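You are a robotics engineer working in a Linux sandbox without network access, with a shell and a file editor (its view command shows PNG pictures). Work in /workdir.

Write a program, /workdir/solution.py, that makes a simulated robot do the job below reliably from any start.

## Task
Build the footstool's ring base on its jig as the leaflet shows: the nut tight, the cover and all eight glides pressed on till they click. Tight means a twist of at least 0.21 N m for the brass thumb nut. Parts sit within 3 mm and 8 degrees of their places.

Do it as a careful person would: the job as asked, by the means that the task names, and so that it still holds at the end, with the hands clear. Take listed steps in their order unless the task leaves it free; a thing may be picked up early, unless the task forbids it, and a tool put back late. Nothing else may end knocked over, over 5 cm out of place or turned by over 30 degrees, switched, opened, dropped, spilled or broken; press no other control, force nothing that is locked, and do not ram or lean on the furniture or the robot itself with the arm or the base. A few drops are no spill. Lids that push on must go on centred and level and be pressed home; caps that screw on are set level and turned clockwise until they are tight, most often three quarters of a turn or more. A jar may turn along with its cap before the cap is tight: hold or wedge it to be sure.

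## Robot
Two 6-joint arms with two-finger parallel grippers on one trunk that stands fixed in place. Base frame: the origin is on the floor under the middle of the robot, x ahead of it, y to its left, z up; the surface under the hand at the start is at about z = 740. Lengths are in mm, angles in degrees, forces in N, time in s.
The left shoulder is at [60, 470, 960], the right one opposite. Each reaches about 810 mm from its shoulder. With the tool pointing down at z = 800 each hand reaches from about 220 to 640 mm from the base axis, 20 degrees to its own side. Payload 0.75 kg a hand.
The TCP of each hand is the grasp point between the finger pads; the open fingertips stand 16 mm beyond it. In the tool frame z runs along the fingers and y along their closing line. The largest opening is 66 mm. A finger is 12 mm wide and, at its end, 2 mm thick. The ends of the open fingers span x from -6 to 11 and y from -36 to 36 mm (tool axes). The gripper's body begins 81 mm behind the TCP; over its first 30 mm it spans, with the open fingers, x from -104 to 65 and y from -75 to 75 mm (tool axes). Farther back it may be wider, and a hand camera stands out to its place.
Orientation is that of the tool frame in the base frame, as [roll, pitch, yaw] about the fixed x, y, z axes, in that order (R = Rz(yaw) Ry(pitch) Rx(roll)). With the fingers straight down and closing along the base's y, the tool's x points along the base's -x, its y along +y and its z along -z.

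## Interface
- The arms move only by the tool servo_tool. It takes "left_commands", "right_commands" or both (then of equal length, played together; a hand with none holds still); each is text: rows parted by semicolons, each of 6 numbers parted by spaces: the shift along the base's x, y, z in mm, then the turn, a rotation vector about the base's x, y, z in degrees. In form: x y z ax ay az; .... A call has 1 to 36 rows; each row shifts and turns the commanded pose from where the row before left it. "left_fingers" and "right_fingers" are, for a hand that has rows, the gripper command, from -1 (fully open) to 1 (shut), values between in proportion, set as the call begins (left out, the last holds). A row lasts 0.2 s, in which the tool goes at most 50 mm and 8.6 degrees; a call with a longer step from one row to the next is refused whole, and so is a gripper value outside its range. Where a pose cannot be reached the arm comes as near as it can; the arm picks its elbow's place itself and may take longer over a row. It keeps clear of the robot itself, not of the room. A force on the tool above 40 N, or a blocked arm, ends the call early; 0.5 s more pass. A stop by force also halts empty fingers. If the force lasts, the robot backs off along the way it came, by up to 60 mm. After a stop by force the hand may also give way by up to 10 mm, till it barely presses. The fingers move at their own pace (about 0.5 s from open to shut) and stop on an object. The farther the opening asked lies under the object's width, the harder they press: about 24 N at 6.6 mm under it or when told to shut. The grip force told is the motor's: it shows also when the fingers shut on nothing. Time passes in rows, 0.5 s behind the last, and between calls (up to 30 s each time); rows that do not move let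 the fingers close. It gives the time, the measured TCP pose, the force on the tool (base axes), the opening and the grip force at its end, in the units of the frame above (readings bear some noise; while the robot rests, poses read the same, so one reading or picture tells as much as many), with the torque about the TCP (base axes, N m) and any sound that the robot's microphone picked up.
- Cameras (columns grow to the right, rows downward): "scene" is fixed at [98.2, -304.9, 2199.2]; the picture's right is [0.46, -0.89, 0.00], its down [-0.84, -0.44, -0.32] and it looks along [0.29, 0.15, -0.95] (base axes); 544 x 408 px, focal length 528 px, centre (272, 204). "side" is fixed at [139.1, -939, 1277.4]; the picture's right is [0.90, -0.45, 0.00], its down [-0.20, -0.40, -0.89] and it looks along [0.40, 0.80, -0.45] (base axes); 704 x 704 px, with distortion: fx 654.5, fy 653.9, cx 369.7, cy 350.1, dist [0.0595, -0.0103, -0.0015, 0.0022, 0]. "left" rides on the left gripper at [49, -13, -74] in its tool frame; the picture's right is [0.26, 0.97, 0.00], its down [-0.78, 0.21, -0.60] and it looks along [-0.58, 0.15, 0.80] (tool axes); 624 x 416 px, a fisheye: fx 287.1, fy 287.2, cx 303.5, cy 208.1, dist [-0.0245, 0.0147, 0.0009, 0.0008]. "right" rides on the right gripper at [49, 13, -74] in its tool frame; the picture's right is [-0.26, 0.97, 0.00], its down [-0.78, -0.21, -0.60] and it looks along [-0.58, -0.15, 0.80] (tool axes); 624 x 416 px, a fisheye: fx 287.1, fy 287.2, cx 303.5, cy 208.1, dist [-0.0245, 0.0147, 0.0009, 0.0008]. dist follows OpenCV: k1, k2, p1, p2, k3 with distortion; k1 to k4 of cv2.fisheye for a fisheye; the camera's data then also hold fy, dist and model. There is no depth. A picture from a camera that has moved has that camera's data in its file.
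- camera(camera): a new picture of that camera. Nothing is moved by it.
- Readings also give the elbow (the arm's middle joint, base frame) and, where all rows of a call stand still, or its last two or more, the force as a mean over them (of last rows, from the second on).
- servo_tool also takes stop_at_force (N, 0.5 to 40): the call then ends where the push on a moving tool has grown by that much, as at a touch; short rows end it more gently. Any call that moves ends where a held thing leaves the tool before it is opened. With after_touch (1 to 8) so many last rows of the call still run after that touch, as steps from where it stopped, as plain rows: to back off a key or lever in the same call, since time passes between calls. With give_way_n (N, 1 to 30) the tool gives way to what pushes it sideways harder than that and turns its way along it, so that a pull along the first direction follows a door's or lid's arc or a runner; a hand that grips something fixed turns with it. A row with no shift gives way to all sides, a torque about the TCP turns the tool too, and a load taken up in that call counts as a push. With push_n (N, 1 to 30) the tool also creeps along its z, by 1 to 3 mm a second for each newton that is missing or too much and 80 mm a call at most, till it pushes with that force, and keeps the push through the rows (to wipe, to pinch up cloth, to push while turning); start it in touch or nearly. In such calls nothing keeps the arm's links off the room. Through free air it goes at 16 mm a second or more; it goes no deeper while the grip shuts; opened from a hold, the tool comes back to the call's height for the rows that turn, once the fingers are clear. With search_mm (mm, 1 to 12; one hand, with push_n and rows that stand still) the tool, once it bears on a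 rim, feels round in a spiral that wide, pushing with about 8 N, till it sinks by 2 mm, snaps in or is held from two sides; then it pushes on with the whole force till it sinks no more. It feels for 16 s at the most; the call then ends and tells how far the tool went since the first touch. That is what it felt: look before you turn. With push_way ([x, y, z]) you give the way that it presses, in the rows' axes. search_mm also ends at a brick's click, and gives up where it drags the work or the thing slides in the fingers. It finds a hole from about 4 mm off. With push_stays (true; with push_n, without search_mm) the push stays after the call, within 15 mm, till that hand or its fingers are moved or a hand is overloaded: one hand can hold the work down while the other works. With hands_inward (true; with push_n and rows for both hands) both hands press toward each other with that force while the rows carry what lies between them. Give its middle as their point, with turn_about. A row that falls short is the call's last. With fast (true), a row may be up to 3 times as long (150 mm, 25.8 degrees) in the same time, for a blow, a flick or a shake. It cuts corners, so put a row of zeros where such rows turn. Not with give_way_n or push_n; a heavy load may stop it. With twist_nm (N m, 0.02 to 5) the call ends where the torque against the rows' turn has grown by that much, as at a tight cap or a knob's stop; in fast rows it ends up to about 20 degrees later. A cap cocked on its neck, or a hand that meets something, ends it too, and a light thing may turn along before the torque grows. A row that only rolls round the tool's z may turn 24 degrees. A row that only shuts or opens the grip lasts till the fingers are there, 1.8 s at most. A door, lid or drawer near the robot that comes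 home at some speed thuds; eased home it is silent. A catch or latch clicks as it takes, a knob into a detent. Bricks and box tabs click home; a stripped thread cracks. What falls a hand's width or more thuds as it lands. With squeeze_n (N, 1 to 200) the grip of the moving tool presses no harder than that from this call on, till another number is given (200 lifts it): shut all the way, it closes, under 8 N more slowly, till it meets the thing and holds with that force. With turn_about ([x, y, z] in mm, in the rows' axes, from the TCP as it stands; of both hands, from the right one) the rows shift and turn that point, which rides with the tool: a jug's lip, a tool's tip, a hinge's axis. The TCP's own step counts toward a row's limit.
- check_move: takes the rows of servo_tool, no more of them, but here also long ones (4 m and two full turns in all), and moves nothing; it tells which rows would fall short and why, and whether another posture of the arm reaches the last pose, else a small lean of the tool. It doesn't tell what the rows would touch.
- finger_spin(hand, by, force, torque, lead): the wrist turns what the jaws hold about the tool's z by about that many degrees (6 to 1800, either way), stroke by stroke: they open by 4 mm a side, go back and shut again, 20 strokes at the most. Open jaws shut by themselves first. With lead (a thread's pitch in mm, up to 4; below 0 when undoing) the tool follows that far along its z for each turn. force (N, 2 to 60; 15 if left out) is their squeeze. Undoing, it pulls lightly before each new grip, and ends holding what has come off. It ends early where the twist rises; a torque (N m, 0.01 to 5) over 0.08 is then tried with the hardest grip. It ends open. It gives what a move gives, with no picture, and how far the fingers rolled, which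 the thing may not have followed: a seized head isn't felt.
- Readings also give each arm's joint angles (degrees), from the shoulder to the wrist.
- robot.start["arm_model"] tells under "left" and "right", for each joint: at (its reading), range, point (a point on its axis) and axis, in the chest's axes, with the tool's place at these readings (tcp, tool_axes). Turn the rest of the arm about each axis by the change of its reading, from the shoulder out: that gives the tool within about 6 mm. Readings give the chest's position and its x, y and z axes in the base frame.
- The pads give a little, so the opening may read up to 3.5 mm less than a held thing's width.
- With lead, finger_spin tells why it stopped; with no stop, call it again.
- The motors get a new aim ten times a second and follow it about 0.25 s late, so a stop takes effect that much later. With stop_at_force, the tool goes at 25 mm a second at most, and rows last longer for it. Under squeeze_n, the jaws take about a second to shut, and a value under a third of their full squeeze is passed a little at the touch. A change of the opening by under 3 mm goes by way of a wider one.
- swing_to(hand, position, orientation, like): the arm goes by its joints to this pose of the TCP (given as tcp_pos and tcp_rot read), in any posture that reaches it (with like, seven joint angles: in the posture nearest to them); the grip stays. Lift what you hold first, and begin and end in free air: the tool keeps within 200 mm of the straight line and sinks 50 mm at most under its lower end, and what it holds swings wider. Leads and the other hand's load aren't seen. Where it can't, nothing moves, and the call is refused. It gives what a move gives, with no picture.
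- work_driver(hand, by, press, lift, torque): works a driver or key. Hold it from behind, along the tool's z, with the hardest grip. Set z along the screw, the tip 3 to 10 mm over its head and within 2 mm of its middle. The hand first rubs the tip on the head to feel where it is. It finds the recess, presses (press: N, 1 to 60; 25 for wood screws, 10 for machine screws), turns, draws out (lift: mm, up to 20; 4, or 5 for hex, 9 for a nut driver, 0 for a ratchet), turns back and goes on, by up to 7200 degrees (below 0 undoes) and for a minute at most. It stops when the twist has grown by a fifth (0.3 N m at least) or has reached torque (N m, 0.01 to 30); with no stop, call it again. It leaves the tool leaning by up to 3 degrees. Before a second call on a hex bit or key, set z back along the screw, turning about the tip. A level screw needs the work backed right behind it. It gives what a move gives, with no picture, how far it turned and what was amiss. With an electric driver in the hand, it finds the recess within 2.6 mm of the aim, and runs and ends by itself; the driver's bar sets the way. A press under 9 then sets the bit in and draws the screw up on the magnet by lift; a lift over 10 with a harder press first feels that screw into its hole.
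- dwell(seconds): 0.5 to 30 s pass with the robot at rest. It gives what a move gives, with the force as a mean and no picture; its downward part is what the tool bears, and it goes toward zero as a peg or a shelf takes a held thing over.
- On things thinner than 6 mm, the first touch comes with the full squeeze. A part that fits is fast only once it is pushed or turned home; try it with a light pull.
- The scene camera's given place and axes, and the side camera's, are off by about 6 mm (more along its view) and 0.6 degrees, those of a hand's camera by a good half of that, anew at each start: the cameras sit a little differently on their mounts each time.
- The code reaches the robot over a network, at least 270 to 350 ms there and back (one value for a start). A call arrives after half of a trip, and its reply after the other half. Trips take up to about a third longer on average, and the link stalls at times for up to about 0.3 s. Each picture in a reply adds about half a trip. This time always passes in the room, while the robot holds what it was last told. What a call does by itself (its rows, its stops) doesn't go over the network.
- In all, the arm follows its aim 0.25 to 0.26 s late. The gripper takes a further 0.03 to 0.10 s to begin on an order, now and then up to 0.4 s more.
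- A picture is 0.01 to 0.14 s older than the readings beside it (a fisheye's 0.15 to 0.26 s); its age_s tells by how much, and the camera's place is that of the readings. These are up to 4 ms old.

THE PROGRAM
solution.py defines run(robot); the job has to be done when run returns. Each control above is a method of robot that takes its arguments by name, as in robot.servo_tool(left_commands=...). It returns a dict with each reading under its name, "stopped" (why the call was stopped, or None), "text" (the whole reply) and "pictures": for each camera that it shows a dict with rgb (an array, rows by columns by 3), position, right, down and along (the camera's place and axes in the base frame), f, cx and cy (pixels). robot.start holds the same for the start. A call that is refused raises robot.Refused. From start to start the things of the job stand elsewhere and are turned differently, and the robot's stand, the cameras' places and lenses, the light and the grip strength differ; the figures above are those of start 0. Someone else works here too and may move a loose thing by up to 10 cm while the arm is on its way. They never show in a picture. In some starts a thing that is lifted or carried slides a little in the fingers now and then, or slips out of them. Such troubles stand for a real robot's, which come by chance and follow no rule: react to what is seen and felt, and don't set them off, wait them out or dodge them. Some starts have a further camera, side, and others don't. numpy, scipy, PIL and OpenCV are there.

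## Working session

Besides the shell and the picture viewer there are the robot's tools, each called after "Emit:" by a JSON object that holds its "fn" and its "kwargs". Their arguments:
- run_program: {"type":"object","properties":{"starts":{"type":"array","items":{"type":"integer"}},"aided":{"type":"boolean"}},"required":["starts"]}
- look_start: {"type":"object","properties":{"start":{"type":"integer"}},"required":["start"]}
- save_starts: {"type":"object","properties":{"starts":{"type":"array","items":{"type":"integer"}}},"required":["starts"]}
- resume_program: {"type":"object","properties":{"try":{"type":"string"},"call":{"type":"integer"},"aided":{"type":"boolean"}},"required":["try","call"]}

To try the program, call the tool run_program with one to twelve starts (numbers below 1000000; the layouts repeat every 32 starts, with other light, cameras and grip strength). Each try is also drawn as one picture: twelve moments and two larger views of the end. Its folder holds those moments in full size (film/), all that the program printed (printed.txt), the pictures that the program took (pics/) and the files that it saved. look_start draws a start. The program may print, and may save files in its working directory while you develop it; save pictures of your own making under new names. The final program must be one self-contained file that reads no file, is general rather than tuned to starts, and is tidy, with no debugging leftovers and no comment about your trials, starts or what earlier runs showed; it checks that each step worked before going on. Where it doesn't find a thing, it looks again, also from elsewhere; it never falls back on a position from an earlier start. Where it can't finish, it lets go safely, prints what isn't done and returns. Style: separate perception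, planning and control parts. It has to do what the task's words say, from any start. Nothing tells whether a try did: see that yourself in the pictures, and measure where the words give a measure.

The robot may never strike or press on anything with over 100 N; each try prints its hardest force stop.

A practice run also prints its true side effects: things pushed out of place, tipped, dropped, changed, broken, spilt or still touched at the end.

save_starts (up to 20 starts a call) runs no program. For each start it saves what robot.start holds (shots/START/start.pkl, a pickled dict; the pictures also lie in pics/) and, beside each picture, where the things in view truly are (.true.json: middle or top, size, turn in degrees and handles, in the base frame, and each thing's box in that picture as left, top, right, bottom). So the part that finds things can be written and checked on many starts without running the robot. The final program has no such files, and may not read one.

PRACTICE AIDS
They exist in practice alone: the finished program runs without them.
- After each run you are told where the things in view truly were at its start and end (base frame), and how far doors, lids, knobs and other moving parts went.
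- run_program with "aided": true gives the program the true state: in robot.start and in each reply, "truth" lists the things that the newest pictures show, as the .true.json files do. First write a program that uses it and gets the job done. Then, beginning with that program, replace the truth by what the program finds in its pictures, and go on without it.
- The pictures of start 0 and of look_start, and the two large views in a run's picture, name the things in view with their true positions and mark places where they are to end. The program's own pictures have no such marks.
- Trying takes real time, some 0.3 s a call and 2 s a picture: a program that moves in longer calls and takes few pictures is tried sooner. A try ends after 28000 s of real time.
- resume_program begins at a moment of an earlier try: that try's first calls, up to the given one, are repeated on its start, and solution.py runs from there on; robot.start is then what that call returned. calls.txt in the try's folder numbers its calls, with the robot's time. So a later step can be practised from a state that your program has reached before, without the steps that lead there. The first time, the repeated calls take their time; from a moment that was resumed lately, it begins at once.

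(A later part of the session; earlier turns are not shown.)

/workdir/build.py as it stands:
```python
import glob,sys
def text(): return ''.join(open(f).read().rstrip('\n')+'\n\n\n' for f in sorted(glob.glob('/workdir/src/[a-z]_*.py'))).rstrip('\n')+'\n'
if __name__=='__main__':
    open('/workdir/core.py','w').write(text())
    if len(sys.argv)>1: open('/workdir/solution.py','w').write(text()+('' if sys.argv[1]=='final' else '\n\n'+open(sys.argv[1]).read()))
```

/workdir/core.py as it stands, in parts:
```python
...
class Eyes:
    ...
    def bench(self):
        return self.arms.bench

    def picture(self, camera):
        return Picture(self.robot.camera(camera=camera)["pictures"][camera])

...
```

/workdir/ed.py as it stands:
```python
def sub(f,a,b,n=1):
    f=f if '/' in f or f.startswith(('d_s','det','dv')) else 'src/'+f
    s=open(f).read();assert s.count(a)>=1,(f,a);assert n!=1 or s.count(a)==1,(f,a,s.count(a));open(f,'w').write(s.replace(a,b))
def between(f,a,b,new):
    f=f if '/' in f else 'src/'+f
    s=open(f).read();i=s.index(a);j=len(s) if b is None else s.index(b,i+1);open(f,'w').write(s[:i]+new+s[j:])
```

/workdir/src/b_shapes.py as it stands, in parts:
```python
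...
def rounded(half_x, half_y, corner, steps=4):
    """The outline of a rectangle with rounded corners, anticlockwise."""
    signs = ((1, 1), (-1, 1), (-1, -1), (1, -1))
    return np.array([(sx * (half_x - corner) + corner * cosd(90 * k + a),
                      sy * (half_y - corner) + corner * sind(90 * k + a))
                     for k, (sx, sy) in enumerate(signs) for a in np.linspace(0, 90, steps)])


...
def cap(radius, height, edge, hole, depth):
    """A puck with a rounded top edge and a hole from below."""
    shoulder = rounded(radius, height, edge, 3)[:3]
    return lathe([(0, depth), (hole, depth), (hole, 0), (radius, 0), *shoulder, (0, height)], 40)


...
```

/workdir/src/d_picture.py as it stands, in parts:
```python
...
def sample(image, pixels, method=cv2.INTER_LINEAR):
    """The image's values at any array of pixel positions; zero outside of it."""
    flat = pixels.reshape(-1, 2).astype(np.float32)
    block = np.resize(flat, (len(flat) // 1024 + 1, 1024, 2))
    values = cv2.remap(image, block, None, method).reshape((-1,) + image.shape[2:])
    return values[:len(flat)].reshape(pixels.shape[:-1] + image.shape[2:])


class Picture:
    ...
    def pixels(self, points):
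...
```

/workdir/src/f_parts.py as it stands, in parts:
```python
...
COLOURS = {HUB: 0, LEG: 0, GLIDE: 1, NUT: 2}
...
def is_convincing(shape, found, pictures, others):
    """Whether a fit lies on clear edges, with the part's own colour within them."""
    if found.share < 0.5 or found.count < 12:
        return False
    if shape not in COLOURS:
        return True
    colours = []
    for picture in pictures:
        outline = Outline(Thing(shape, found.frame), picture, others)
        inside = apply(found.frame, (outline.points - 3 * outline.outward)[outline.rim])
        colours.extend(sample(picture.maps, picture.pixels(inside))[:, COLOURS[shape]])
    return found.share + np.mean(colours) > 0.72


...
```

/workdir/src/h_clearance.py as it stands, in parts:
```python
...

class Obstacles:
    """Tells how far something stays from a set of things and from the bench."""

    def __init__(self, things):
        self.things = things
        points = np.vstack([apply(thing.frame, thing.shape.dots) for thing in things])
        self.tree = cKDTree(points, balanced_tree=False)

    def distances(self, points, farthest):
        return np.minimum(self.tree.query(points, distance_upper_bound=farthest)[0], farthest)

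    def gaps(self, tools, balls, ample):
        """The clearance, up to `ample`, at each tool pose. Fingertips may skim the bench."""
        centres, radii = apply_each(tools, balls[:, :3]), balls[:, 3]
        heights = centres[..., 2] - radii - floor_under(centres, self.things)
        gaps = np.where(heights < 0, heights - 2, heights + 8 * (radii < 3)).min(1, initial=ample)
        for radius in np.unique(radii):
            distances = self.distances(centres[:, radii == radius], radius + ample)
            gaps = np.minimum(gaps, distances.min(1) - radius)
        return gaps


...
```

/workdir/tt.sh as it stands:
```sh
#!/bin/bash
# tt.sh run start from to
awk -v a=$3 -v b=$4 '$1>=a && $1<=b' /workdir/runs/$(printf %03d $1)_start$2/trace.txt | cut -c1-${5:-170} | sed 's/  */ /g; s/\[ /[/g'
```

```bash
cd /workdir && cat src/d_*.py | sed -n 1,200p; cat sf.py | head -50; cat sp.py
```

```text
# ======================================================================================
# Perception: pictures, and fitting shapes to their edges
# ======================================================================================

def sample(image, pixels, method=cv2.INTER_LINEAR):
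    """The image's values at any array of pixel positions; zero outside of it."""
    flat = pixels.reshape(-1, 2).astype(np.float32)
    block = np.resize(flat, (len(flat) // 1024 + 1, 1024, 2))
    values = cv2.remap(image, block, None, method).reshape((-1,) + image.shape[2:])
    return values[:len(flat)].reshape(pixels.shape[:-1] + image.shape[2:])


class Picture:
    """A picture with its lens and its camera's pose. `free` marks the usable pixels."""

    def __init__(self, data):
        self.rgb = data["rgb"]
        self.focal = vec(data["f"], data.get("fy", data["f"]))
        self.centre = vec(data["cx"], data["cy"])
        self.fisheye = data.get("model") == "fisheye"
        self.distortion = np.r_[data.get("dist", []), np.zeros(5)][:5]
        left, _, right = np.linalg.svd(np.transpose([data[k] for k in ("right", "down", "along")]))
        self.frame = pose(data["position"], left @ right)
        self.colours = cv2.GaussianBlur(self.rgb.astype(np.float32), (0, 0), 0.6)
        self.logs = np.log(self.colours + 20)
        height, width = self.rgb.shape[:2]
        self.free = np.zeros((height, width), np.uint8)
        self.free[3:-3, 3:-3] = 1
        if self.fisheye:
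            rows, columns = np.ogrid[:height, :width]
            self.free[np.hypot(columns - width / 2, rows - height / 2) > 0.48 * width] = 0

    @property
    def eye(self):
        return self.frame[:3, 3]

    def pixels(self, points):
        x, y, z = np.moveaxis((points - self.eye) @ self.frame[:3, :3], -1, 0)
        k = self.distortion
        if self.fisheye:
            across = np.hypot(x, y) + 1e-9
            angle = np.arctan2(across, z)
            s = angle * angle
            gain = angle * (1 + s * (k[0] + s * (k[1] + s * (k[2] + s * k[3])))) / across
            gain = np.where(angle < 1.6, gain, angle / across)
            return np.stack([x * gain, y * gain], -1) * self.focal + self.centre
        x, y = np.clip([x / np.maximum(z, 1), y / np.maximum(z, 1)], -1.2, 1.2)
        s = x * x + y * y
        gain = 1 + s * (k[0] + s * (k[1] + s * k[4])) + 2 * k[2] * y + 2 * k[3] * x
        return np.stack([x * gain + k[3] * s, y * gain + k[2] * s], -1) * self.focal + self.centre

    def shows(self, pixels):
        return sample(self.free, pixels, cv2.INTER_NEAREST) > 0

    def block(self, points, margin):
        """Marks the convex outline of these points as unusable."""
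        corners = cv2.convexHull(self.pixels(points).astype(np.int32))
        cv2.fillConvexPoly(self.free, corners, 0)
        cv2.polylines(self.free, [corners], True, 0, 2 * margin + 1)

    @functools.lru_cache(maxsize=6)
    def slopes(self, blur):
        """The steps of the log colours across edges, along the columns and along the rows."""
        soft = cv2.GaussianBlur(self.logs, (0, 0), blur) * np.float32(np.hypot(blur, 1) / 3.2)
        return [cv2.Sobel(soft, -1, *way) * self.free[..., None] for way in ((1, 0), (0, 1))]

    def covered(self, things, above=0):
        """The pixels that show those faces of the things that reach above a height."""
        mask = np.zeros_like(self.free)
        for thing in things:
            points, faces = apply(thing.frame, thing.shape.mesh.points), thing.shape.mesh.faces
            front = thing.shape.mesh.facing(apply(inverse(thing.frame), self.eye))
            faces = faces[front & (points[faces, 2].max(1) > above)]
            for corners in np.round(self.pixels(points)).astype(np.int32)[faces]:
                cv2.fillConvexPoly(mask, corners, 1)
        return cv2.dilate(mask, np.ones((5, 5)))


def hidden(points, eye, things):
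    """Which points lie behind one of the things."""
    behind = np.zeros(len(points), bool)
    rays, distances = unit(points - eye), norm(points - eye)
    for thing in things:
        near = norm(np.cross(rays, thing.middle - eye)) < thing.shape.extent
        if near.any():
            local = apply(inverse(thing.frame), eye), rays[near] @ thing.frame[:3, :3]
            behind[near] |= thing.shape.mesh.depth(*local) < distances[near] - 2.5
    return behind


class Outline:
    """Points on those edges of a thing that one picture should show."""

    def __init__(self, thing, picture, others=(), spacing=None):
        self.picture, mesh = picture, thing.shape.mesh
        eye = apply(inverse(thing.frame), picture.eye)
        size = thing.shape.extent / norm(eye - thing.shape.middle)
        spacing = spacing or np.clip(size / 14, 1.5 / picture.focal[0], 0.016)
        edges, shares, rim = mesh.outline(eye, spacing)
        a, b = mesh.points[mesh.edges[edges].T]
        points = a + (b - a) * shares[:, None]
        seen = picture.shows(picture.pixels(apply(thing.frame, points)))
        rays = points[seen] - eye
        seen[seen] = mesh.depth(eye, unit(rays)) > norm(rays) - 0.7
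        seen[seen] = ~hidden(apply(thing.frame, points[seen]), picture.eye, others)
        edges, self.points, self.rim = edges[seen], points[seen], rim[seen]
        self.along = unit(b - a)[seen]
        outward = unit(np.cross(self.along, self.points - eye))
        bulge = mesh.normals[mesh.edge_faces[edges]].sum(1)
        self.outward = np.where((outward * bulge).sum(1, keepdims=True) < 0, -outward, outward)
        self.tones = thing.shape.tones[mesh.edge_shell[edges]] * self.rim[:, None]
        self.toned = self.tones.any(1)

    def project(self, frames):
        """The points, their pixels and their outward normals, at one pose or many."""
        turns = np.swapaxes(frames[..., :3, :3], -1, -2)
        points = self.points @ turns + frames[..., None, :3, 3]
        pixels = self.picture.pixels(points)
        along = unit(self.picture.pixels(points + 0.1 * self.along @ turns) - pixels)
        outward = self.picture.pixels(points + 0.1 * self.outward @ turns) - pixels
        return points, pixels, unit(outward - along * (outward * along).sum(-1, keepdims=True))

    def evidence(self, frame, frames, blur):
        """How well the picture's edges bear out each of many poses that are like `frame`."""
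        normals = self.project(frame)[2].astype(np.float32)
        across, down = self.picture.slopes(blur)
        scores = []
        for some in np.array_split(frames, len(frames) * len(self.points) // 200000 + 1):
            pixels = self.picture.pixels(apply_each(some, self.points))
            step = sample(across, pixels) * normals[:, :1] + sample(down, pixels) * normals[:, 1:]
            size = np.sqrt(np.einsum("nmc,nmc->nm", step, step) / 3)
            toned = np.maximum(np.einsum("nmc,mc->nm", step, self.tones), 0)
            plain = np.where(self.toned, 0.4, np.where(self.rim, 1, 0.6)) * size / (size + 0.15)
            scores.append(np.maximum(toned / (toned + 0.15), plain).sum(1))
        return np.concatenate(scores)

    def measure(self, frame, reach):
        """Seeks the edge within `reach` pixels of each point.

        Returns the points, how their pixels move outward for a shift, the edges' offsets,
        and how clear these edges are."""
        picture = self.picture
        points, pixels, normals = self.project(frame)
        places = np.arange(-reach - 1, reach + 1.01, 0.5)
        line = pixels[:, None] + places[:, None] * normals[:, None]
        colours = sample(picture.colours, line, cv2.INTER_CUBIC)
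        steps = (colours[:, 2:] - colours[:, :-2]) / (colours.mean(1, keepdims=True) + 20)
        toned = np.einsum("nmc,nc->nm", steps, self.tones)
        usable = picture.shows(line)
        usable = usable[:, 2:] & usable[:, :-2]
        strength = norm(steps) / 1.7 * np.where(toned < 0, 0.35, 1) * usable
        before, here, after = strength[:, :-2], strength[:, 1:-1], strength[:, 2:]
        peaks = (here > before) & (here >= after) & usable[:, :-2] & usable[:, 2:]
        places = places[2:-2]
        best = (np.sqrt(here) * peaks * np.exp(-0.5 * (places / reach) ** 2)).argmax(1)
        before, here, after, found = (a[np.arange(len(best)), best]
                                      for a in (before, here, after, peaks))
        bend = np.minimum(before - 2 * here + after, -1e-9)
        offsets = places[best] + 0.25 * np.clip((before - after) / bend, -1, 1)
        gains = [((picture.pixels(points + 0.01 * axis) - pixels) * normals).sum(1) / 0.01
                 for axis in np.eye(3)]
        return points, np.transpose(gains), offsets, np.clip((here - 0.015) / 0.045, 0, 1) * found


class Doubt:
    """How far a pose may be off: by `spread` mm and degrees, along and about a frame's axes."""

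    def __init__(self, about, *spread):
        self.about, self.spread = about, np.array(spread, float)

    def poses(self, frame, steps):
        """The frame after each of these steps."""
        moves = np.tile(np.eye(4), (len(steps), 1, 1))
        moves[:, :3, 3] = steps[:, :3]
        moves[:, :3, :3] = Rotation.from_rotvec(steps[:, 3:], degrees=True).as_matrix()
        return self.about @ moves @ inverse(self.about) @ frame


def lattice(**ranges):
    """All steps made of x, y, z, rx, ry and rz, each given as (farthest, spacing)."""
    axes = []
    for name in ("x", "y", "z", "rx", "ry", "rz"):
        farthest, spacing = ranges.get(name, (0, 1))
        count = int(farthest / spacing + 1e-6)
        axes.append(np.arange(-count, count + 1.0) * spacing)
    return np.stack(np.meshgrid(*axes), -1).reshape(-1, 6)


def search(thing, frames, pictures, blur, others=(), spacing=None):
    """The one of many poses of a thing that the pictures bear out best, and its score."""
    outlines = [Outline(thing, picture, others, spacing) for picture in pictures]
    scores = sum(o.evidence(thing.frame, frames, blur) for o in outlines if len(o.points))
    count = sum(len(o.points) for o in outlines)
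    return frames[np.argmax(scores)], np.max(scores) / (count + 10)


@dataclass
class Fit:
    frame: np.ndarray
    share: float = 0  # of the rim that should show, how much was found in its place
from sp import *
import core
def hub(p):
    a,h,c,rn,f0,rf,f1,rs,st,ch,rp,pt,pc,pr,z0=p
    return Shape("hub",90,(DARK,hull([(x,y,z) for x,y in rounded(a,a,c,2) for z in(z0,h)]),lathe([(rn,h),(rn,f0),(rf,f0),(rf,f1),(0,f1)],48)),
      (PLAIN,lathe([(rs,f1),(rs,st-ch),(rs-ch,st),(0,st)],20),*fourfold(lathe([(rp,f1),(rp,pt-pc),(0.25*rp,pt),(0,pt)],20,(pr,0,0)),45)))
def nut(p):return Shape("thumb nut",0,(BRASS,washer(p[0],p[1],p[3],p[2],sides=36)))
def disc(p):return Shape("clamp disc",0,(PLAIN,washer(p[0],p[1],0,p[2],sides=48)))
def cover(p):return Shape("cover",0,(PLAIN,cap(p[0],p[1],p[2],18,15)))
def glide(p):return Shape("glide",0,(BLUE,cap(p[0],p[1],p[2],3.9,10)))
def leg(p):
    H=CubicSpline(np.linspace(6,119,7),p[:7]);loops=[]
    for x in np.linspace(6,119,22):
        across=unit(vec(-H(x,1),0,1));section=rounded(np.interp(x,(6,16,30),p[7:10]),p[10],p[11])
        loops.append(vec(x,0,H(x))+section@np.array([EY,across]))
    return Shape("leg",360,(DARK,skin(np.array(loops)),washer(p[12],p[13],5-p[16],5+p[16]),washer(p[14],p[15],45-p[17],45+p[17],(125,0,0))))
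M={'hub':(HUB,hub,[25,6.5,1.6,20,29,27.9,39.8,3.95,69,1,3.05,48.4,2.6,20.1,1]),'nut':(NUT,nut,[15.7,4.4,11.8,.5]),'disc':(DISC,disc,[27,4.55,8]),'cover':(COVER,cover,[21.4,21,4.85]),'glide':(GLIDE,glide,[10.9,14.2,1.55]),
 'leg':(LEG,leg,[5.5,6.6,15.5,28,39.6,44.9,44.6,5.7,7.3,8.2,4.6,1.8,8.5,3.9,11,4.4,5,5])}
def cases(shape,pat,far=170,most=40):
    out=[];F=sorted(glob.glob(pat+'/s0*.pkl'));np.random.default_rng(0).shuffle(F)
    for f in F:
        s=Snap(f)
        if s.st['mounts'] is None or not s.B.loose:continue
        eye=apply(s.tool,SIGHT_LINE[0])
        for p in s.B.loose:
            if p.shape is shape and norm(p.middle-eye)<far and norm(apply(inverse(s.tool),p.middle)[:2])<40:
                c,t=s.true(p)
                if c is None or norm(c-p.middle)>6:continue
                o=[] if p is s.load else s.B.things(p)
                r=track(Thing(shape,shifted(p.frame,c-p.middle)),Doubt(pose(c),1.5,1.5,1.5,3,3,3),[s.pic],o)
                if r.share>.5 and r.count>30:out.append([s,r.frame,c,o,p is s.load])
        if len(out)>=most:break
    return out
def solve(name,pat):
    old,mk,p0=M[name]
    def make(p):
        s=mk(p);s.middle=old.middle;return s
    p0=np.array(p0,float);p=p0.copy();C=cases(old,pat);n=len(p)
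    for it,reach in enumerate((4,4,3,3,2,2,2,2)):
        sh=make(p);dV=np.array([(make(p+.02*e).mesh.points-sh.mesh.points)/.02 for e in np.eye(n)]);dM=np.array([(make(p+.02*e).middle-sh.middle)/.02 for e in np.eye(n)])
        A=np.zeros((n+6*len(C),)*2);b=np.zeros(len(A));A[:n,:n]+=np.eye(n);b[:n]+=p0-p;hits=[];E=[]
        for i,(s,F,c,oth,_) in enumerate(C):
            o=Outline(Thing(sh,F),s.pic,oth,0.01);ed,sr,_=sh.mesh.outline(apply(inverse(F),s.pic.eye),0.01);ia,ib=sh.mesh.edges[ed].T
            k=cKDTree(sh.mesh.points[ia]*(1-sr[:,None])+sh.mesh.points[ib]*sr[:,None]).query(o.points)[1]
            dP=(dV[:,ia[k]]*(1-sr[k,None])+dV[:,ib[k]]*sr[k,None])@F[:3,:3].T
            P,g,off,cl=o.measure(F,reach);mid=apply(F,sh.middle)
            R=np.c_[np.einsum('knc,nc->nk',dP,g),g,np.radians(np.cross(P-mid,g))];w=.3*cl/(max(reach/5,.4)**2+off**2);ix=np.r_[:n,n+6*i:n+6*i+6]
            Q=np.c_[(dM@F[:3,:3].T).T,np.eye(3),np.zeros((3,3))]/.7
            A[np.ix_(ix,ix)]+=R.T@(R*w[:,None])+Q.T@Q+np.diag([0]*(n+3)+[.2]*3);b[ix]+=R.T@(w*off)+Q.T@(c-mid)/.7;hits.append((np.minimum(2*cl,1)*np.exp(-.5*(off/.7)**2)).mean());E.append((mid-c)@s.tool[:3,:3])
        x=np.linalg.solve(A,b);p+=x[:n]
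from core import *
import pickle,sys,glob,os
from dv import mont
np.set_printoptions(precision=2,suppress=True,linewidth=200)
SH={s.name:s for s in(JIG,CLUTTER,TRAY,RACK,LEAFLET,*PARTS)}
NAMES={'stool leg':LEG,'stool hub':HUB,'clamp disc':DISC,'brass thumb nut':NUT,'hub cover':COVER,'ring glide':GLIDE}
class Snap:
    def __init__(s,run,start=None,n=None):
        s.file=run if start is None else f'runs/{run:03d}_start{start}/s{n:04d}.pkl'
        s.side,d,s.truth,st=pickle.load(open(s.file,'rb'));s.st=st;s.d=d
        T=lambda L:[Thing(SH[n],f,u) for n,f,u in L];B=s.B=Bench(st['home']);B.fixtures=T(st['fix']);B.jig=B.fixtures[0];B.fitted=T(st['fitted']);B.loose=T(st['loose'])
        s.links={k:Linkage(k,v[0]) for k,v in st['arms'].items()}
        e,_,s.q,s.w,l,s.grasp,*_=st['arms'][s.side];s.K=s.links[s.side];s.load=None if l is None else B.loose[l];s.tool=s.K.tool(s.q)
    def pic(s):
        d=dict(s.d);d['rgb']=cv2.imdecode(d['rgb'],1)
        return s.B.add_colours(Shot(s.side,s.q,s.w,Picture(d)).develop(s.st['mounts'][s.side],s.K))
    def true(s,part):
        T=[t for t in s.truth if NAMES.get(t['name']) is part.shape]
        if not T:return None,None
        P=[apply(s.B.home,vec(*t['centre'])-s.st['J']) for t in T];k=norm(np.array(P)-part.middle).argmin();return P[k],T[k]
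def view(pic,things,at,half=80,size=480,others=()):
    c=pic.pixels(at);k=size/2/half;M=np.array([[k,0,size/2-k*c[0]],[0,k,size/2-k*c[1]]])
    im=cv2.warpAffine(pic.rgb,M,(size,size),flags=cv2.INTER_CUBIC)
    for t,col in zip(things,itertools.cycle(((255,0,0),(0,255,0),(0,255,255),(255,0,255)))):
        o=Outline(t,pic,others)
        for p in pic.pixels(apply(t.frame,o.points)):cv2.circle(im,tuple(np.round((M@np.r_[p,1])*16).astype(int)),14,col,-1,cv2.LINE_AA,4)
    return im
def sheet(ims,cols=3,out='v/a.png'):
    ims=ims+[ims[0]*0]*(-len(ims)%cols);cv2.imwrite(out,np.vstack([np.hstack(ims[i:i+cols]) for i in range(0,len(ims),cols)])[...,::-1])
```

```bash
cd /workdir && cat > /tmp/e1.py <<'E'
from ed import *
sub('h_clearance.py','''class Obstacles:
    """Tells how far something stays from a set of things and from the bench."""
''','''def body_distances(points):
    """How far points lie from the robot's own stand and shoulders."""
    x, y, z = np.moveaxis(points, -1, 0)
    return np.minimum(np.hypot(np.maximum(x - 130, 0), np.maximum(z - 810, 0)) - 58,
                      np.hypot(x - 60, abs(y) - 470) - 130)


class Obstacles:
    """Tells how far something stays from a set of things, from the bench and from the robot."""
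''')
sub('h_clearance.py','''        for radius in np.unique(radii):''','''        gaps = np.minimum(gaps, (body_distances(centres) - radii).min(1))
        for radius in np.unique(radii):''')
sub('b_shapes.py','rounded(radius, height, edge, 3)[:3]','rounded(radius, height, edge)[:4]')
sub('f_parts.py','''        colours.extend(sample(picture.maps, picture.pixels(inside))[:, COLOURS[shape]])
''','''        pixels = picture.pixels(inside)
        glare = sample(picture.rgb, pixels)[:, :2].min(1) > 248
        colours.extend(np.maximum(sample(picture.maps, pixels)[:, COLOURS[shape]], 0.5 * glare))
''')
E
PYTHONPATH=. python3 /tmp/e1.py && python3 build.py && time python3 sf.py 'runs/02[13]_*' glide cover; sed -n 200,240p src/d_picture.py
```

```text
glide 22 0.784 [ 0.25 -0.14  0.02] [0.5  0.45 0.3 ]
glide 22 0.841 [ 0.23 -0.12  0.07] [0.47 0.45 0.3 ]
[10.88, 14.22, 1.35] 
 sd [0.04 0.45 0.63]
cover 9 0.802 [ 0.05 -0.1   0.2 ] [0.52 0.6  0.56]
cover 9 0.836 [ 0.11 -0.11  0.01] [0.48 0.55 0.71]
[21.37, 20.83, 4.76] 
 sd [0.06 0.32 0.41]
    share: float = 0  # of the rim that should show, how much was found in its place
    detail: float = 0  # the same for rim and creases together
    count: int = 0  # points of the rim that should show
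    information: np.ndarray = None  # on a step in the axes of the doubt

    @property
    def merit(self):
        return self.share + self.detail


def fit(thing, doubt, pictures, others=(), reaches=(4, 3, 2, 2, 1.5), start=None):
    """Moves a thing, within the doubt on its pose, till its edges lie on those in the pictures."""
    frame = thing.frame if start is None else start
    into = inverse(doubt.about)
    step = step_between(np.eye(4), into @ frame @ inverse(thing.frame) @ doubt.about)
    outlined, prior = None, np.diag(1 / doubt.spread ** 2)
    for reach in reaches:
        if outlined is None or norm(step_between(outlined, frame)) > 1.5:
            outlines = [Outline(Thing(thing.shape, frame), picture, others) for picture in pictures]
            outlines, outlined = [o for o in outlines if o.rim.sum() > 4], frame
            if not outlines:
                return Fit(frame)
        points, gains, offsets, clear = map(
            np.concatenate, zip(*[o.measure(frame, reach) for o in outlines]))
        gains = gains @ doubt.about[:3, :3]
        rows = np.c_[gains, np.radians(np.cross(apply(into, points) - step[:3], gains))]
        noise = max(reach / 5, 0.4)
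        weights = 0.3 * clear / (noise ** 2 + offsets ** 2)
        weighted = rows.T * weights
        rim = np.concatenate([o.rim for o in outlines])
        swell = weights * rim  # blur may shift the whole rim in or out by a part of a pixel
        weighted -= np.outer(rows.T @ swell, swell) / (swell.sum() + 1 / 0.35 ** 2)
        information = weighted @ rows
        change = np.linalg.solve(information + prior, weighted @ offsets - prior @ step)
        step = np.r_[step[:3] + change[:3], turn_of(rot(change[3:]) @ rot(step[3:]))]
        frame = doubt.poses(thing.frame, step[None])[0]
    hits = np.minimum(2 * clear, 1) * np.exp(-0.5 * ((offsets - rows @ change) / 0.7) ** 2)
    return Fit(frame, hits[rim].mean(), hits.mean(), rim.sum(), information)


real	0m3.498s
user	0m3.305s
sys	0m0.169s
```

```bash
cd /workdir && echo "{'tries':4}" > cfg.txt && python3 build.py d_trace.py
```

```text
(no output)
```

Emit:
{"fn": "run_program", "kwargs": {"starts": [3,9,27,2,5,8,0,1], "aided": true}}

```text
start 3: the program ran to its end; ended at 1196 s after 537 calls; force stops 0; side effects: none; picture: runs/025_start3/film.png
truly, at the start (base frame, mm): stool leg middle [342.0, 377.0, 782.0], turned -91.0 degrees; stool leg middle [547.0, 406.0, 764.0], turned -86.0 degrees; stool leg middle [462.0, 375.0, 782.0], turned -91.0 degrees; stool leg middle [553.0, 269.0, 749.0], turned -180.0 degrees; stool hub middle [476.0, -299.0, 783.0], turned -96.0 degrees; clamp disc middle [547.0, -281.0, 759.0], turned -90.0 degrees; brass thumb nut middle [407.0, -200.0, 755.0], turned 162.0 degrees; hub cover middle [279.0, -147.0, 750.0], turned 157.0 degrees; ring glide middle [673.0, -335.0, 747.0], turned -129.0 degrees; ring glide middle [442.0, -131.0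, 756.0], turned 93.0 degrees; ring glide middle [279.0, -269.0, 747.0], turned -29.0 degrees; ring glide middle [706.0, -200.0, 747.0], turned 172.0 degrees; ring glide middle [410.0, -313.0, 756.0], turned -28.0 degrees; ring glide middle [473.0, -210.0, 756.0], turned 3.0 degrees; ring glide middle [630.0, -143.0, 747.0], turned 113.0 degrees; ring glide middle [418.0, -399.0, 747.0], turned 87.0 degrees
truly, at the end (base frame, mm): stool leg middle [404.0, 134.0, 820.0], turned 136.0 degrees; stool leg middle [524.0, 134.0, 820.0], turned 46.0 degrees; stool leg middle [404.0, 14.0, 820.0], turned -135.0 degrees; stool leg middle [523.0, 14.0, 820.0], turned -44.0 degrees; stool hub middle [464.0, 74.0, 789.0], turned -1.0 degrees; clamp disc middle [463.0, 74.0, 809.0], turned 29.0 degrees; brass thumb nut middle [464.0, 74.0, 819.0], turned 86.0 degrees; hub cover middle [464.0, 74.0, 824.0], turned 56.0 degrees; ring glide middle [464.0, 219.0, 853.0], turned -9.0 degrees; ring glide middle [567.0, -29.0, 853.0], turned -32.0 degrees; ring glide middle [361.0, -29.0, 853.0], turned 128.0 degrees; ring glide middle [609.0, 74.0, 853.0], turned -73.0 degrees; ring glide middle [464.0, -71.0, 853.0], turned -178.0 degrees; ring glide middle [319.0, 74.0, 853.0], turned -24.0 degrees; ring glide middle [567.0, 177.0, 853.0], turned -14.0 degrees; ring glide middle [361.0, 177.0, 853.0], turned 133.0 degrees
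DONE 537 calls 87 pics 69 cpu (0.32, 2183) []

start 9: the program ran to its end; ended at 1180 s after 522 calls; force stops 0; side effects: none; picture: runs/025_start9/film.png
truly, at the start (base frame, mm): stool leg middle [460.0, 397.0, 782.0], turned -97.0 degrees; stool leg middle [335.0, 388.0, 755.0], turned 166.0 degrees; stool leg middle [613.0, 377.0, 752.0], turned -153.0 degrees; stool leg middle [524.0, 376.0, 782.0], turned -88.0 degrees; stool hub middle [484.0, -174.0, 783.0], turned -100.0 degrees; clamp disc middle [547.0, -281.0, 759.0], turned -90.0 degrees; brass thumb nut middle [449.0, -370.0, 746.0], turned -132.0 degrees; hub cover middle [303.0, -332.0, 756.0], turned -131.0 degrees; ring glide middle [330.0, -131.0, 756.0], turned 110.0 degrees; ring glide middle [618.0, -175.0, 747.0], turned -162.0 degrees; ring glide middle [410.0, -136.0, 756.0], turned 97.0 degrees; ring glide middle [395.0, -423.0, 747.0], turned -34.0 degrees; ring glide middle [443.0, -257.0, 756.0], turned -77.0 degrees; ring glide middle [632.0, -265.0, 747.0], turned -156.0 degrees; ring glide middle [337.0, -203.0, 756.0], turned -13.0 degrees; ring glide middle [271.0, -173.0, 747.0], turned 175.0 degrees
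truly, at the end (base frame, mm): stool leg middle [404.0, 134.0, 820.0], turned 136.0 degrees; stool leg middle [404.0, 15.0, 820.0], turned -135.0 degrees; stool leg middle [523.0, 14.0, 820.0], turned -45.0 degrees; stool leg middle [524.0, 134.0, 820.0], turned 45.0 degrees; stool hub middle [464.0, 74.0, 789.0], turned -92.0 degrees; clamp disc middle [465.0, 74.0, 809.0], turned 27.0 degrees; brass thumb nut middle [464.0, 74.0, 819.0], turned 173.0 degrees; hub cover middle [464.0, 74.0, 824.0], turned 89.0 degrees; ring glide middle [464.0, -71.0, 853.0], turned 64.0 degrees; ring glide middle [566.0, 177.0, 853.0], turned 100.0 degrees; ring glide middle [567.0, -28.0, 853.0], turned 87.0 degrees; ring glide middle [464.0, 219.0, 853.0], turned -101.0 degrees; ring glide middle [361.0, 177.0, 853.0], turned 61.0 degrees; ring glide middle [609.0, 74.0, 853.0], turned -129.0 degrees; ring glide middle [362.0, -28.0, 853.0], turned 158.0 degrees; ring glide middle [319.0, 74.0, 853.0], turned 13.0 degrees
DONE 522 calls 84 pics 66 cpu (0.28, 2183) []

start 27: the program ran to its end; ended at 1241 s after 545 calls; force stops 0; side effects: none; picture: runs/025_start27/film.png
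truly, at the start (base frame, mm): stool leg middle [298.0, 435.0, 750.0], turned 69.0 degrees; stool leg middle [403.0, 381.0, 782.0], turned -90.0 degrees; stool leg middle [469.0, 472.0, 760.0], turned 78.0 degrees; stool leg middle [604.0, 382.0, 749.0], turned 94.0 degrees; stool hub middle [547.0, -181.0, 783.0], turned -90.0 degrees; clamp disc middle [547.0, -281.0, 759.0], turned -90.0 degrees; brass thumb nut middle [483.0, -262.0, 755.0], turned 56.0 degrees; hub cover middle [313.0, -190.0, 759.0], turned -1.0 degrees; ring glide middle [417.0, -326.0, 756.0], turned 13.0 degrees; ring glide middle [503.0, -379.0, 747.0], turned 99.0 degrees; ring glide middle [264.0, -95.0, 747.0], turned -113.0 degrees; ring glide middle [369.0, -392.0, 747.0], turned 175.0 degrees; ring glide middle [483.0, -127.0, 756.0], turned -54.0 degrees; ring glide middle [276.0, -250.0, 747.0], turned -127.0 degrees; ring glide middle [655.0, -276.0, 747.0], turned -159.0 degrees; ring glide middle [642.0, -188.0, 747.0], turned -41.0 degrees
truly, at the end (base frame, mm): stool leg middle [404.0, 15.0, 820.0], turned -134.0 degrees; stool leg middle [405.0, 133.0, 820.0], turned 136.0 degrees; stool leg middle [523.0, 134.0, 820.0], turned 46.0 degrees; stool leg middle [523.0, 14.0, 820.0], turned -44.0 degrees; stool hub middle [464.0, 74.0, 789.0], turned -1.0 degrees; clamp disc middle [463.0, 74.0, 809.0], turned -68.0 degrees; brass thumb nut middle [464.0, 74.0, 819.0], turned -57.0 degrees; hub cover middle [464.0, 74.0, 824.0], turned -172.0 degrees; ring glide middle [319.0, 74.0, 853.0], turned -56.0 degrees; ring glide middle [361.0, 177.0, 853.0], turned -152.0 degrees; ring glide middle [361.0, -28.0, 853.0], turned 83.0 degrees; ring glide middle [567.0, -28.0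, 853.0], turned 113.0 degrees; ring glide middle [464.0, 219.0, 853.0], turned -106.0 degrees; ring glide middle [464.0, -71.0, 853.0], turned 108.0 degrees; ring glide middle [609.0, 74.0, 853.0], turned 68.0 degrees; ring glide middle [566.0, 177.0, 853.0], turned 83.0 degrees
DONE 545 calls 95 pics 74 cpu (0.28, 2175) ["172:a thumb nut doesn't lie as it did", "184:a thumb nut isn't where it was", '317:the right arm was stopped: stopped in row 2 (right hand): it sank ']

start 2: the program ran to its end; ended at 1428 s after 631 calls; force stops 0; side effects: none; picture: runs/025_start2/film.png
truly, at the start (base frame, mm): stool leg middle [601.0, 407.0, 752.0], turned 133.0 degrees; stool leg middle [299.0, 388.0, 752.0], turned -26.0 degrees; stool leg middle [465.0, 471.0, 753.0], turned -96.0 degrees; stool hub middle [476.0, -185.0, 783.0], turned -115.0 degrees; clamp disc middle [547.0, -281.0, 759.0], turned -90.0 degrees; brass thumb nut middle [280.0, -267.0, 746.0], turned -81.0 degrees; hub cover middle [452.0, -261.0, 759.0], turned -15.0 degrees; ring glide middle [269.0, 75.0, 747.0], turned -11.0 degrees; ring glide middle [298.0, -358.0, 747.0], turned -103.0 degrees; ring glide middle [484.0, -366.0, 747.0], turned 101.0 degrees; ring glide middle [650.0, -162.0, 747.0], turned 75.0 degrees; ring glide middle [470.0, -428.0, 747.0], turned 12.0 degrees; ring glide middle [288.0, -127.0, 747.0], turned 104.0 degrees; ring glide middle [381.0, -375.0, 747.0], turned -29.0 degrees; ring glide middle [400.0, -191.0, 756.0], turned 55.0 degrees; ring jig middle [464.0, 74.0, 796.0], turned -90.0 degrees
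truly, at the end (base frame, mm): stool leg middle [524.0, 133.0, 820.0], turned 45.0 degrees; stool leg middle [404.0, 15.0, 820.0], turned -135.0 degrees; stool leg middle [405.0, 134.0, 820.0], turned 136.0 degrees; stool leg middle [523.0, 14.0, 820.0], turned -45.0 degrees; stool hub middle [464.0, 74.0, 789.0], turned -2.0 degrees; clamp disc middle [465.0, 74.0, 809.0], turned 29.0 degrees; brass thumb nut middle [464.0, 74.0, 819.0], turned -21.0 degrees; hub cover middle [464.0, 74.0, 824.0], turned 37.0 degrees; ring glide middle [464.0, -71.0, 853.0], turned 56.0 degrees; ring glide middle [567.0, 177.0, 853.0], turned -110.0 degrees; ring glide middle [464.0, 219.0, 853.0], turned -60.0 degrees; ring glide middle [609.0, 74.0, 853.0], turned 170.0 degrees; ring glide middle [362.0, -29.0, 853.0], turned -70.0 degrees; ring glide middle [567.0, -29.0, 853.0], turned -87.0 degrees; ring glide middle [319.0, 74.0, 853.0], turned -85.0 degrees; leg board middle [432.0, 381.0, 768.0], turned -90.0 degrees
DONE 631 calls 108 pics 86 cpu (0.32, 2170) ['145:the left arm was stopped: stopped in row 2 (left hand): it sank an', "155:the leg doesn't sit right", '220:the right arm was stopped: stopped in row 2 (right hand): it sank ', '228:the right arm was stopped: stopped in row 2 (right hand): it sank ', '487:the glide slipped out of the fingers', "540:a glide isn't where it was"]

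start 5: the program ran to its end; ended at 1476 s after 641 calls; force stops 1, the hardest at 40 N; side effects: none; picture: runs/025_start5/film.png
truly, at the start (base frame, mm): stool leg middle [623.0, 345.0, 750.0], turned -49.0 degrees; stool leg middle [357.0, 451.0, 756.0], turned -105.0 degrees; stool leg middle [469.0, 373.0, 782.0], turned -90.0 degrees; stool leg middle [358.0, 252.0, 752.0], turned -179.0 degrees; stool hub middle [577.0, -197.0, 783.0], turned -172.0 degrees; clamp disc middle [547.0, -281.0, 759.0], turned -90.0 degrees; brass thumb nut middle [660.0, -288.0, 746.0], turned -166.0 degrees; hub cover middle [324.0, -367.0, 750.0], turned -177.0 degrees; ring glide middle [359.0, -262.0, 756.0], turned 41.0 degrees; ring glide middle [519.0, -400.0, 747.0], turned 60.0 degrees; ring glide middle [470.0, -335.0, 756.0], turned 37.0 degrees; ring glide middle [378.0, -407.0, 747.0], turned -88.0 degrees; ring glide middle [390.0, -117.0, 751.0], turned -178.0 degrees; ring glide middle [311.0, -287.0, 756.0], turned 89.0 degrees; ring glide middle [272.0, -193.0, 747.0], turned 91.0 degrees; ring glide middle [484.0, -201.0, 756.0], turned -24.0 degrees
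truly, at the end (base frame, mm): stool leg middle [406.0, 18.0, 820.0], turned -136.0 degrees; stool leg middle [529.0, 135.0, 820.0], turned 44.0 degrees; stool leg middle [409.0, 138.0, 820.0], turned 134.0 degrees; stool leg middle [526.0, 15.0, 820.0], turned -46.0 degrees; stool hub middle [468.0, 77.0, 789.0], turned 177.0 degrees; clamp disc middle [468.0, 77.0, 809.0], turned 24.0 degrees; brass thumb nut middle [468.0, 77.0, 819.0], turned 166.0 degrees; hub cover middle [468.0, 77.0, 824.0], turned -75.0 degrees; ring glide middle [362.0, -23.0, 853.0], turned -152.0 degrees; ring glide middle [573.0, 176.0, 853.0], turned 104.0 degrees; ring glide middle [567.0, -29.0, 853.0], turned 160.0 degrees; ring glide middle [368.0, 182.0, 853.0], turned -127.0 degrees; ring glide middle [613.0, 73.0, 853.0], turned 8.0 degrees; ring glide middle [323.0, 80.0, 853.0], turned 55.0 degrees; ring glide middle [464.0, -68.0, 853.0], turned -49.0 degrees; ring glide middle [471.0, 222.0, 853.0], turned -68.0 degrees
DONE 641 calls 101 pics 109 cpu (0.29, 2191) ['130:the leg slipped out of the fingers', '144:the left arm was stopped: stopped in row 1 (left hand): the force ', '158:the fingers missed the leg', '454:the right arm was stopped: stopped in row 2 (right hand): it sank ']

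start 8: the program ran to its end; ended at 1307 s after 575 calls; force stops 0; side effects: none; picture: runs/025_start8/film.png
truly, at the start (base frame, mm): stool leg middle [262.0, 473.0, 752.0], turned -90.0 degrees; stool leg middle [387.0, 504.0, 753.0], turned -64.0 degrees; stool leg middle [469.0, 436.0, 782.0], turned -83.0 degrees; stool leg middle [572.0, 442.0, 755.0], turned -21.0 degrees; stool hub middle [547.0, -131.0, 783.0], turned -90.0 degrees; clamp disc middle [547.0, -231.0, 759.0], turned -90.0 degrees; brass thumb nut middle [302.0, -78.0, 752.0], turned 86.0 degrees; hub cover middle [378.0, -80.0, 759.0], turned 166.0 degrees; ring glide middle [371.0, -351.0, 747.0], turned 29.0 degrees; ring glide middle [276.0, -144.0, 747.0], turned 75.0 degrees; ring glide middle [274.0, -251.0, 747.0], turned -120.0 degrees; ring glide middle [369.0, -276.0, 756.0], turned -57.0 degrees; ring glide middle [563.0, -342.0, 747.0], turned 163.0 degrees; ring glide middle [375.0, -204.0, 756.0], turned -79.0 degrees; ring glide middle [631.0, -71.0, 747.0], turned 147.0 degrees; ring glide middle [619.0, -152.0, 747.0], turned -118.0 degrees
truly, at the end (base frame, mm): stool leg middle [524.0, 64.0, 820.0], turned -45.0 degrees; stool leg middle [404.0, 64.0, 820.0], turned -135.0 degrees; stool leg middle [405.0, 184.0, 820.0], turned 135.0 degrees; stool leg middle [524.0, 184.0, 820.0], turned 45.0 degrees; stool hub middle [464.0, 124.0, 789.0], turned -92.0 degrees; clamp disc middle [465.0, 124.0, 809.0], turned -5.0 degrees; brass thumb nut middle [464.0, 124.0, 819.0], turned -122.0 degrees; hub cover middle [464.0, 124.0, 824.0], turned -177.0 degrees; ring glide middle [361.0, 227.0, 853.0], turned -96.0 degrees; ring glide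 middle [464.0, -21.0, 853.0], turned -165.0 degrees; ring glide middle [361.0, 21.0, 853.0], turned 28.0 degrees; ring glide middle [319.0, 124.0, 853.0], turned -135.0 degrees; ring glide middle [464.0, 269.0, 853.0], turned 123.0 degrees; ring glide middle [567.0, 21.0, 853.0], turned -128.0 degrees; ring glide middle [609.0, 124.0, 853.0], turned 178.0 degrees; ring glide middle [567.0, 227.0, 853.0], turned 115.0 degrees
DONE 575 calls 94 pics 78 cpu (0.29, 2155) ['146:the leg has turned in the fingers', '210:felt']

start 0: the program ran to its end; ended at 157 s after 60 calls; force stops 0; side effects: none; picture: runs/025_start0/film.png
truly, at the start (base frame, mm): stool leg middle [711.0, 298.0, 749.0], turned 95.0 degrees; stool leg middle [471.0, 313.0, 762.0], turned -55.0 degrees; stool leg middle [558.0, 263.0, 782.0], turned -87.0 degrees; stool leg middle [660.0, 164.0, 750.0], turned 178.0 degrees; stool hub middle [707.0, -270.0, 781.0], turned -152.0 degrees; clamp disc middle [647.0, -381.0, 759.0], turned -90.0 degrees; brass thumb nut middle [545.0, -368.0, 755.0], turned 25.0 degrees; hub cover middle [487.0, -495.0, 750.0], turned -126.0 degrees; ring glide middle [384.0, -247.0, 747.0], turned -72.0 degrees; ring glide middle [435.0, -267.0, 756.0], turned 116.0 degrees; ring glide middle [778.0, -456.0, 747.0], turned 23.0 degrees; ring glide middle [524.0, -210.0, 751.0], turned -173.0 degrees; ring glide middle [393.0, -312.0, 747.0], turned 101.0 degrees; ring glide middle [616.0, -457.0, 747.0], turned -66.0 degrees; ring glide middle [390.0, -426.0, 747.0], turned 51.0 degrees; ring glide middle [576.0, -230.0, 756.0], turned 104.0 degrees
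truly, at the end (base frame, mm): stool leg middle [711.0, 298.0, 749.0], turned 95.0 degrees; stool leg middle [471.0, 313.0, 762.0], turned -55.0 degrees; stool leg middle [558.0, 263.0, 782.0], turned -87.0 degrees; stool leg middle [660.0, 164.0, 750.0], turned 178.0 degrees; stool hub middle [707.0, -270.0, 781.0], turned -152.0 degrees; clamp disc middle [647.0, -381.0, 759.0], turned -90.0 degrees; brass thumb nut middle [545.0, -368.0, 755.0], turned 25.0 degrees; hub cover middle [487.0, -495.0, 750.0], turned -126.0 degrees; ring glide middle [384.0, -247.0, 747.0], turned -72.0 degrees; ring glide middle [435.0, -267.0, 756.0], turned 116.0 degrees; ring glide middle [778.0, -456.0, 747.0], turned 23.0 degrees; ring glide middle [524.0, -210.0, 751.0], turned -173.0 degrees; ring glide middle [393.0, -312.0, 747.0], turned 101.0 degrees; ring glide middle [616.0, -457.0, 747.0], turned -66.0 degrees; ring glide middle [390.0, -426.0, 747.0], turned 51.0 degrees; ring glide middle [576.0, -230.0, 756.0], turned 104.0 degrees
GAVE UP at 1 60 calls 28 pics 68 cpu None ['40:no hand gets at the leg', '47:no hand gets at the leg', '53:no hand gets at the leg', '59:no hand gets at the leg']

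start 1: the program ran to its end; ended at 1692 s after 752 calls; force stops 3, the hardest at 40 N; side effects: none; picture: runs/025_start1/film.png
truly, at the start (base frame, mm): stool leg middle [401.0, 366.0, 753.0], turned 45.0 degrees; stool leg middle [512.0, 400.0, 782.0], turned -117.0 degrees; stool leg middle [697.0, 393.0, 749.0], turned -65.0 degrees; stool leg middle [620.0, 380.0, 782.0], turned -90.0 degrees; stool hub middle [449.0, -404.0, 774.0], turned 10.0 degrees; clamp disc middle [647.0, -281.0, 759.0], turned -90.0 degrees; brass thumb nut middle [606.0, -123.0, 754.0], turned -147.0 degrees; hub cover middle [738.0, -222.0, 750.0], turned -97.0 degrees; ring glide middle [667.0, -367.0, 747.0], turned -53.0 degrees; ring glide middle [384.0, -135.0, 747.0], turned -47.0 degrees; ring glide middle [384.0, -260.0, 747.0], turned 6.0 degrees; ring glide middle [451.0, -273.0, 756.0], turned 123.0 degrees; ring glide middle [362.0, 115.0, 747.0], turned -80.0 degrees; ring glide middle [366.0, -220.0, 747.0], turned -171.0 degrees; ring glide middle [577.0, -420.0, 747.0], turned -66.0 degrees; ring glide middle [472.0, -209.0, 756.0], turned -103.0 degrees
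truly, at the end (base frame, mm): stool leg middle [614.0, 141.0, 820.0], turned 48.0 degrees; stool leg middle [495.0, 137.0, 820.0], turned 138.0 degrees; stool leg middle [617.0, 22.0, 820.0], turned -43.0 degrees; stool leg middle [499.0, 18.0, 820.0], turned -133.0 degrees; stool hub middle [556.0, 80.0, 789.0], turned 0.0 degrees; clamp disc middle [557.0, 80.0, 809.0], turned -64.0 degrees; brass thumb nut middle [556.0, 80.0, 819.0], turned -135.0 degrees; hub cover middle [556.0, 80.0, 824.0], turned -45.0 degrees; ring glide middle [701.0, 85.0, 853.0], turned 9.0 degrees; ring glide middle [411.0, 75.0, 853.0], turned 54.0 degrees; ring glide middle [560.0, -65.0, 853.0], turned 126.0 degrees; ring glide middle [457.0, -26.0, 853.0], turned -116.0 degrees; ring glide middle [450.0, 179.0, 853.0], turned 98.0 degrees; ring glide middle [551.0, 225.0, 853.0], turned -110.0 degrees; ring glide middle [655.0, 186.0, 853.0], turned -44.0 degrees; ring glide middle [662.0, -19.0, 853.0], turned -147.0 degrees
GAVE UP at 18 752 calls 119 pics 92 cpu (0.28, 2169) ['106:the right arm was stopped: stopped in row 2 (right hand): it sank ', '108:the hub has turned in the fingers', '209:the left arm was stopped: left hand out of reach, approached as fa', '265:felt', '462:the right arm was stopped: right hand out of reach, approached as ', '474:the fingers missed the glide', '512:the glide has turned in the fingers', '537:felt', "540:the glide didn't go into its seat", '551:the right arm was stopped: stopped in row 2 (right hand): it sank ', '701:the left arm was stopped: stopped in row 2 (left hand): the force ', '715:the left arm was stopped: stopped in row 2 (left hand): the force ']
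```

```bash
cd /workdir; grep -h -o "stopped in row.*" runs/025_*/trace.txt | cut -c1-420 | sort | uniq | head -12; grep -h "felt" runs/025_*/trace.txt | cut -c1-500; ./tt.sh 25 27 305 330 200
```

```text
stopped in row 1 (left hand): the force on the tool passed its limit at 40 N (the readings are from after the stop); the commanded pose is now the measured one
stopped in row 1 (left hand): the force on the tool passed its limit at 40 N (the readings are from after the stop); the commanded pose is now the measured one []
stopped in row 2 (left hand): it sank and bears again, or is held from two sides; the commanded pose is now the measured one
stopped in row 2 (left hand): it sank and bears again, or is held from two sides; the commanded pose is now the measured one []
stopped in row 2 (left hand): the force on the tool passed its limit at 40 N (the readings are from after the stop); the commanded pose is now the measured one
stopped in row 2 (left hand): the force on the tool passed its limit at 40 N (the readings are from after the stop); the commanded pose is now the measured one []
stopped in row 2 (right hand): it sank and bears again, or is held from two sides; the commanded pose is now the measured one
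stopped in row 2 (right hand): it sank and bears again, or is held from two sides; the commanded pose is now the measured one []
stopped in row 3 (left hand): the held thing left the tool; the commanded pose is now the measured one []
stopped in row 3 (left hand): the torque grew by the amount asked; the commanded pose is now the measured one []
stopped in row 34 (left hand): the torque grew by the amount asked; the commanded pose is now the measured one []
stopped in row 4 (left hand): the torque grew by the amount asked; the commanded pose is now the measured one []
265     felt [-3.2 -6.8 -3.5  0.8 -0.3  0.7] {'stopped': None, 'time': 587.0, "right joints allow a turn about the tool's z of": [230.0, -120.0], 'the right tool went since the first touch': [-2.8, -6.6, -3.5]}
537     felt [ 3.4  4.1 -0.2 -0.7  0.4 -1.1] {'stopped': None, 'time': 1263.8, "right joints allow a turn about the tool's z of": [10.0, -330.0], 'the right tool went since the first touch': [3.2, 4.2, 0.1]}
210     felt [-2.6  2.3 -2.2 -0.8 -1.5 -0.5] {'stopped': None, 'time': 468.6, "left joints allow a turn about the tool's z of": [80.0, -260.0], 'the left tool went since the first touch': [-2.3, 1.5, 0.4]}
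308 gripped 20.8 32.7 [-0.5 0.1 -1. -0.1 -0.2 -0. ]
309 put right [-102. -101.6 106.1] 0 8
311 track glide 0.94 0.94 n44 [-0. 0.1 -0.8 0.2 -0.5 -0.1]
311 in hand | true [-114. -102. 138.] t1 y78.0 err [0.8 -0.2 0.6] tilt 0
311 track jig 0.73 0.72 n235 [-0.4 -0.5 0.5 0.1 -0.2 -0. ]
312 at [-0.3 -0.7 20.4] aim [0. 0. 20.] [-5. -7.6 -1. ]
313 at [0.9 -0.4 14.6] aim [0. 0. 15.] [1.1 1.1 2.1]
314 at [0.3 -0.4 9.5] aim [0. 0. 11.] [-1.4 -1.8 1.9]
315 at [1.5 3. 6.4] aim [0. 0. -1.] [-0.3 1.6 9.2]
316 push 2.5 [350.4 -24.2 870.4] [-0.9 -2.7 4.9] False
317 !! snap stopped in row 2 (right hand): it sank and bears again, or is held from two sides; the commanded pose is now the measured one []
317 TROUBLE feel_for_hole the right arm was stopped: stopped in row 2 (right hand): it sank and bears again, or is held from two sides; the commanded pose is now the measured one
317 CARRY glide [-102.2 -102.7 112.8] 1 False
317 put right [-102.3 -102. 106.5] 0 8
318 !! pop None []
319 track glide 0.80 0.80 n45 [0.1 0. -0.3 -0.2 -0.1 0.1]
319 in hand | true [-113. -106. 133.] t1 y82.0 err [0.8 -0.4 1.1] tilt 0
319 track jig 0.73 0.71 n233 [-0.1 -0.5 0.3 0. -0.1 0.1]
320 at [0.5 0.2 19.1] aim [0. 0. 20.] [-4.4 -7.6 0.9]
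321 at [-1.6 0.7 15.4] aim [0. 0. 15.] [-0.4 0.5 2.5]
322 at [0.5 0. 11.9] aim [0. 0. 11.] [0.3 1. 2.1]
323 !! snap None []
323 at [0. -0.1 -0.2] aim [0. 0. -1.] [0.9 0.8 4.8]
323 inserted [0. -0.1 -0.2 -0.2 -0.2 0.3] 16 [61. 33. 82. -13. 53. -127.]
327 track jig 0.76 0.75 n264 [-0.2 0. 0.2 0. -0.2 -0.1]
327 track glide 0.75 0.75 n78 [0.2 -0.2 -0. -0.1 0.2 -0.1]
327 sits True [0.2 -0. 0.1] | true [-103. -102. 113.] t0 y83.0 err [1.1 -0.5 0.3] tilt 0
327 STEP 11 a glide pressed on
327 CARRY glide [-188.8 -324.1 7.7] 2 True
329 track glide 0.94 0.94 n77 [-0.2 0.5 0.2 -0.5 0.7 -0. ]
329 confirmed | true [-188. -324. 7.] t0 y-127.0 err [-1. 0.4 0.9] tilt 1
329 grip right glide 14 32 [47. 27. 119. 0. 46. -1.]
```

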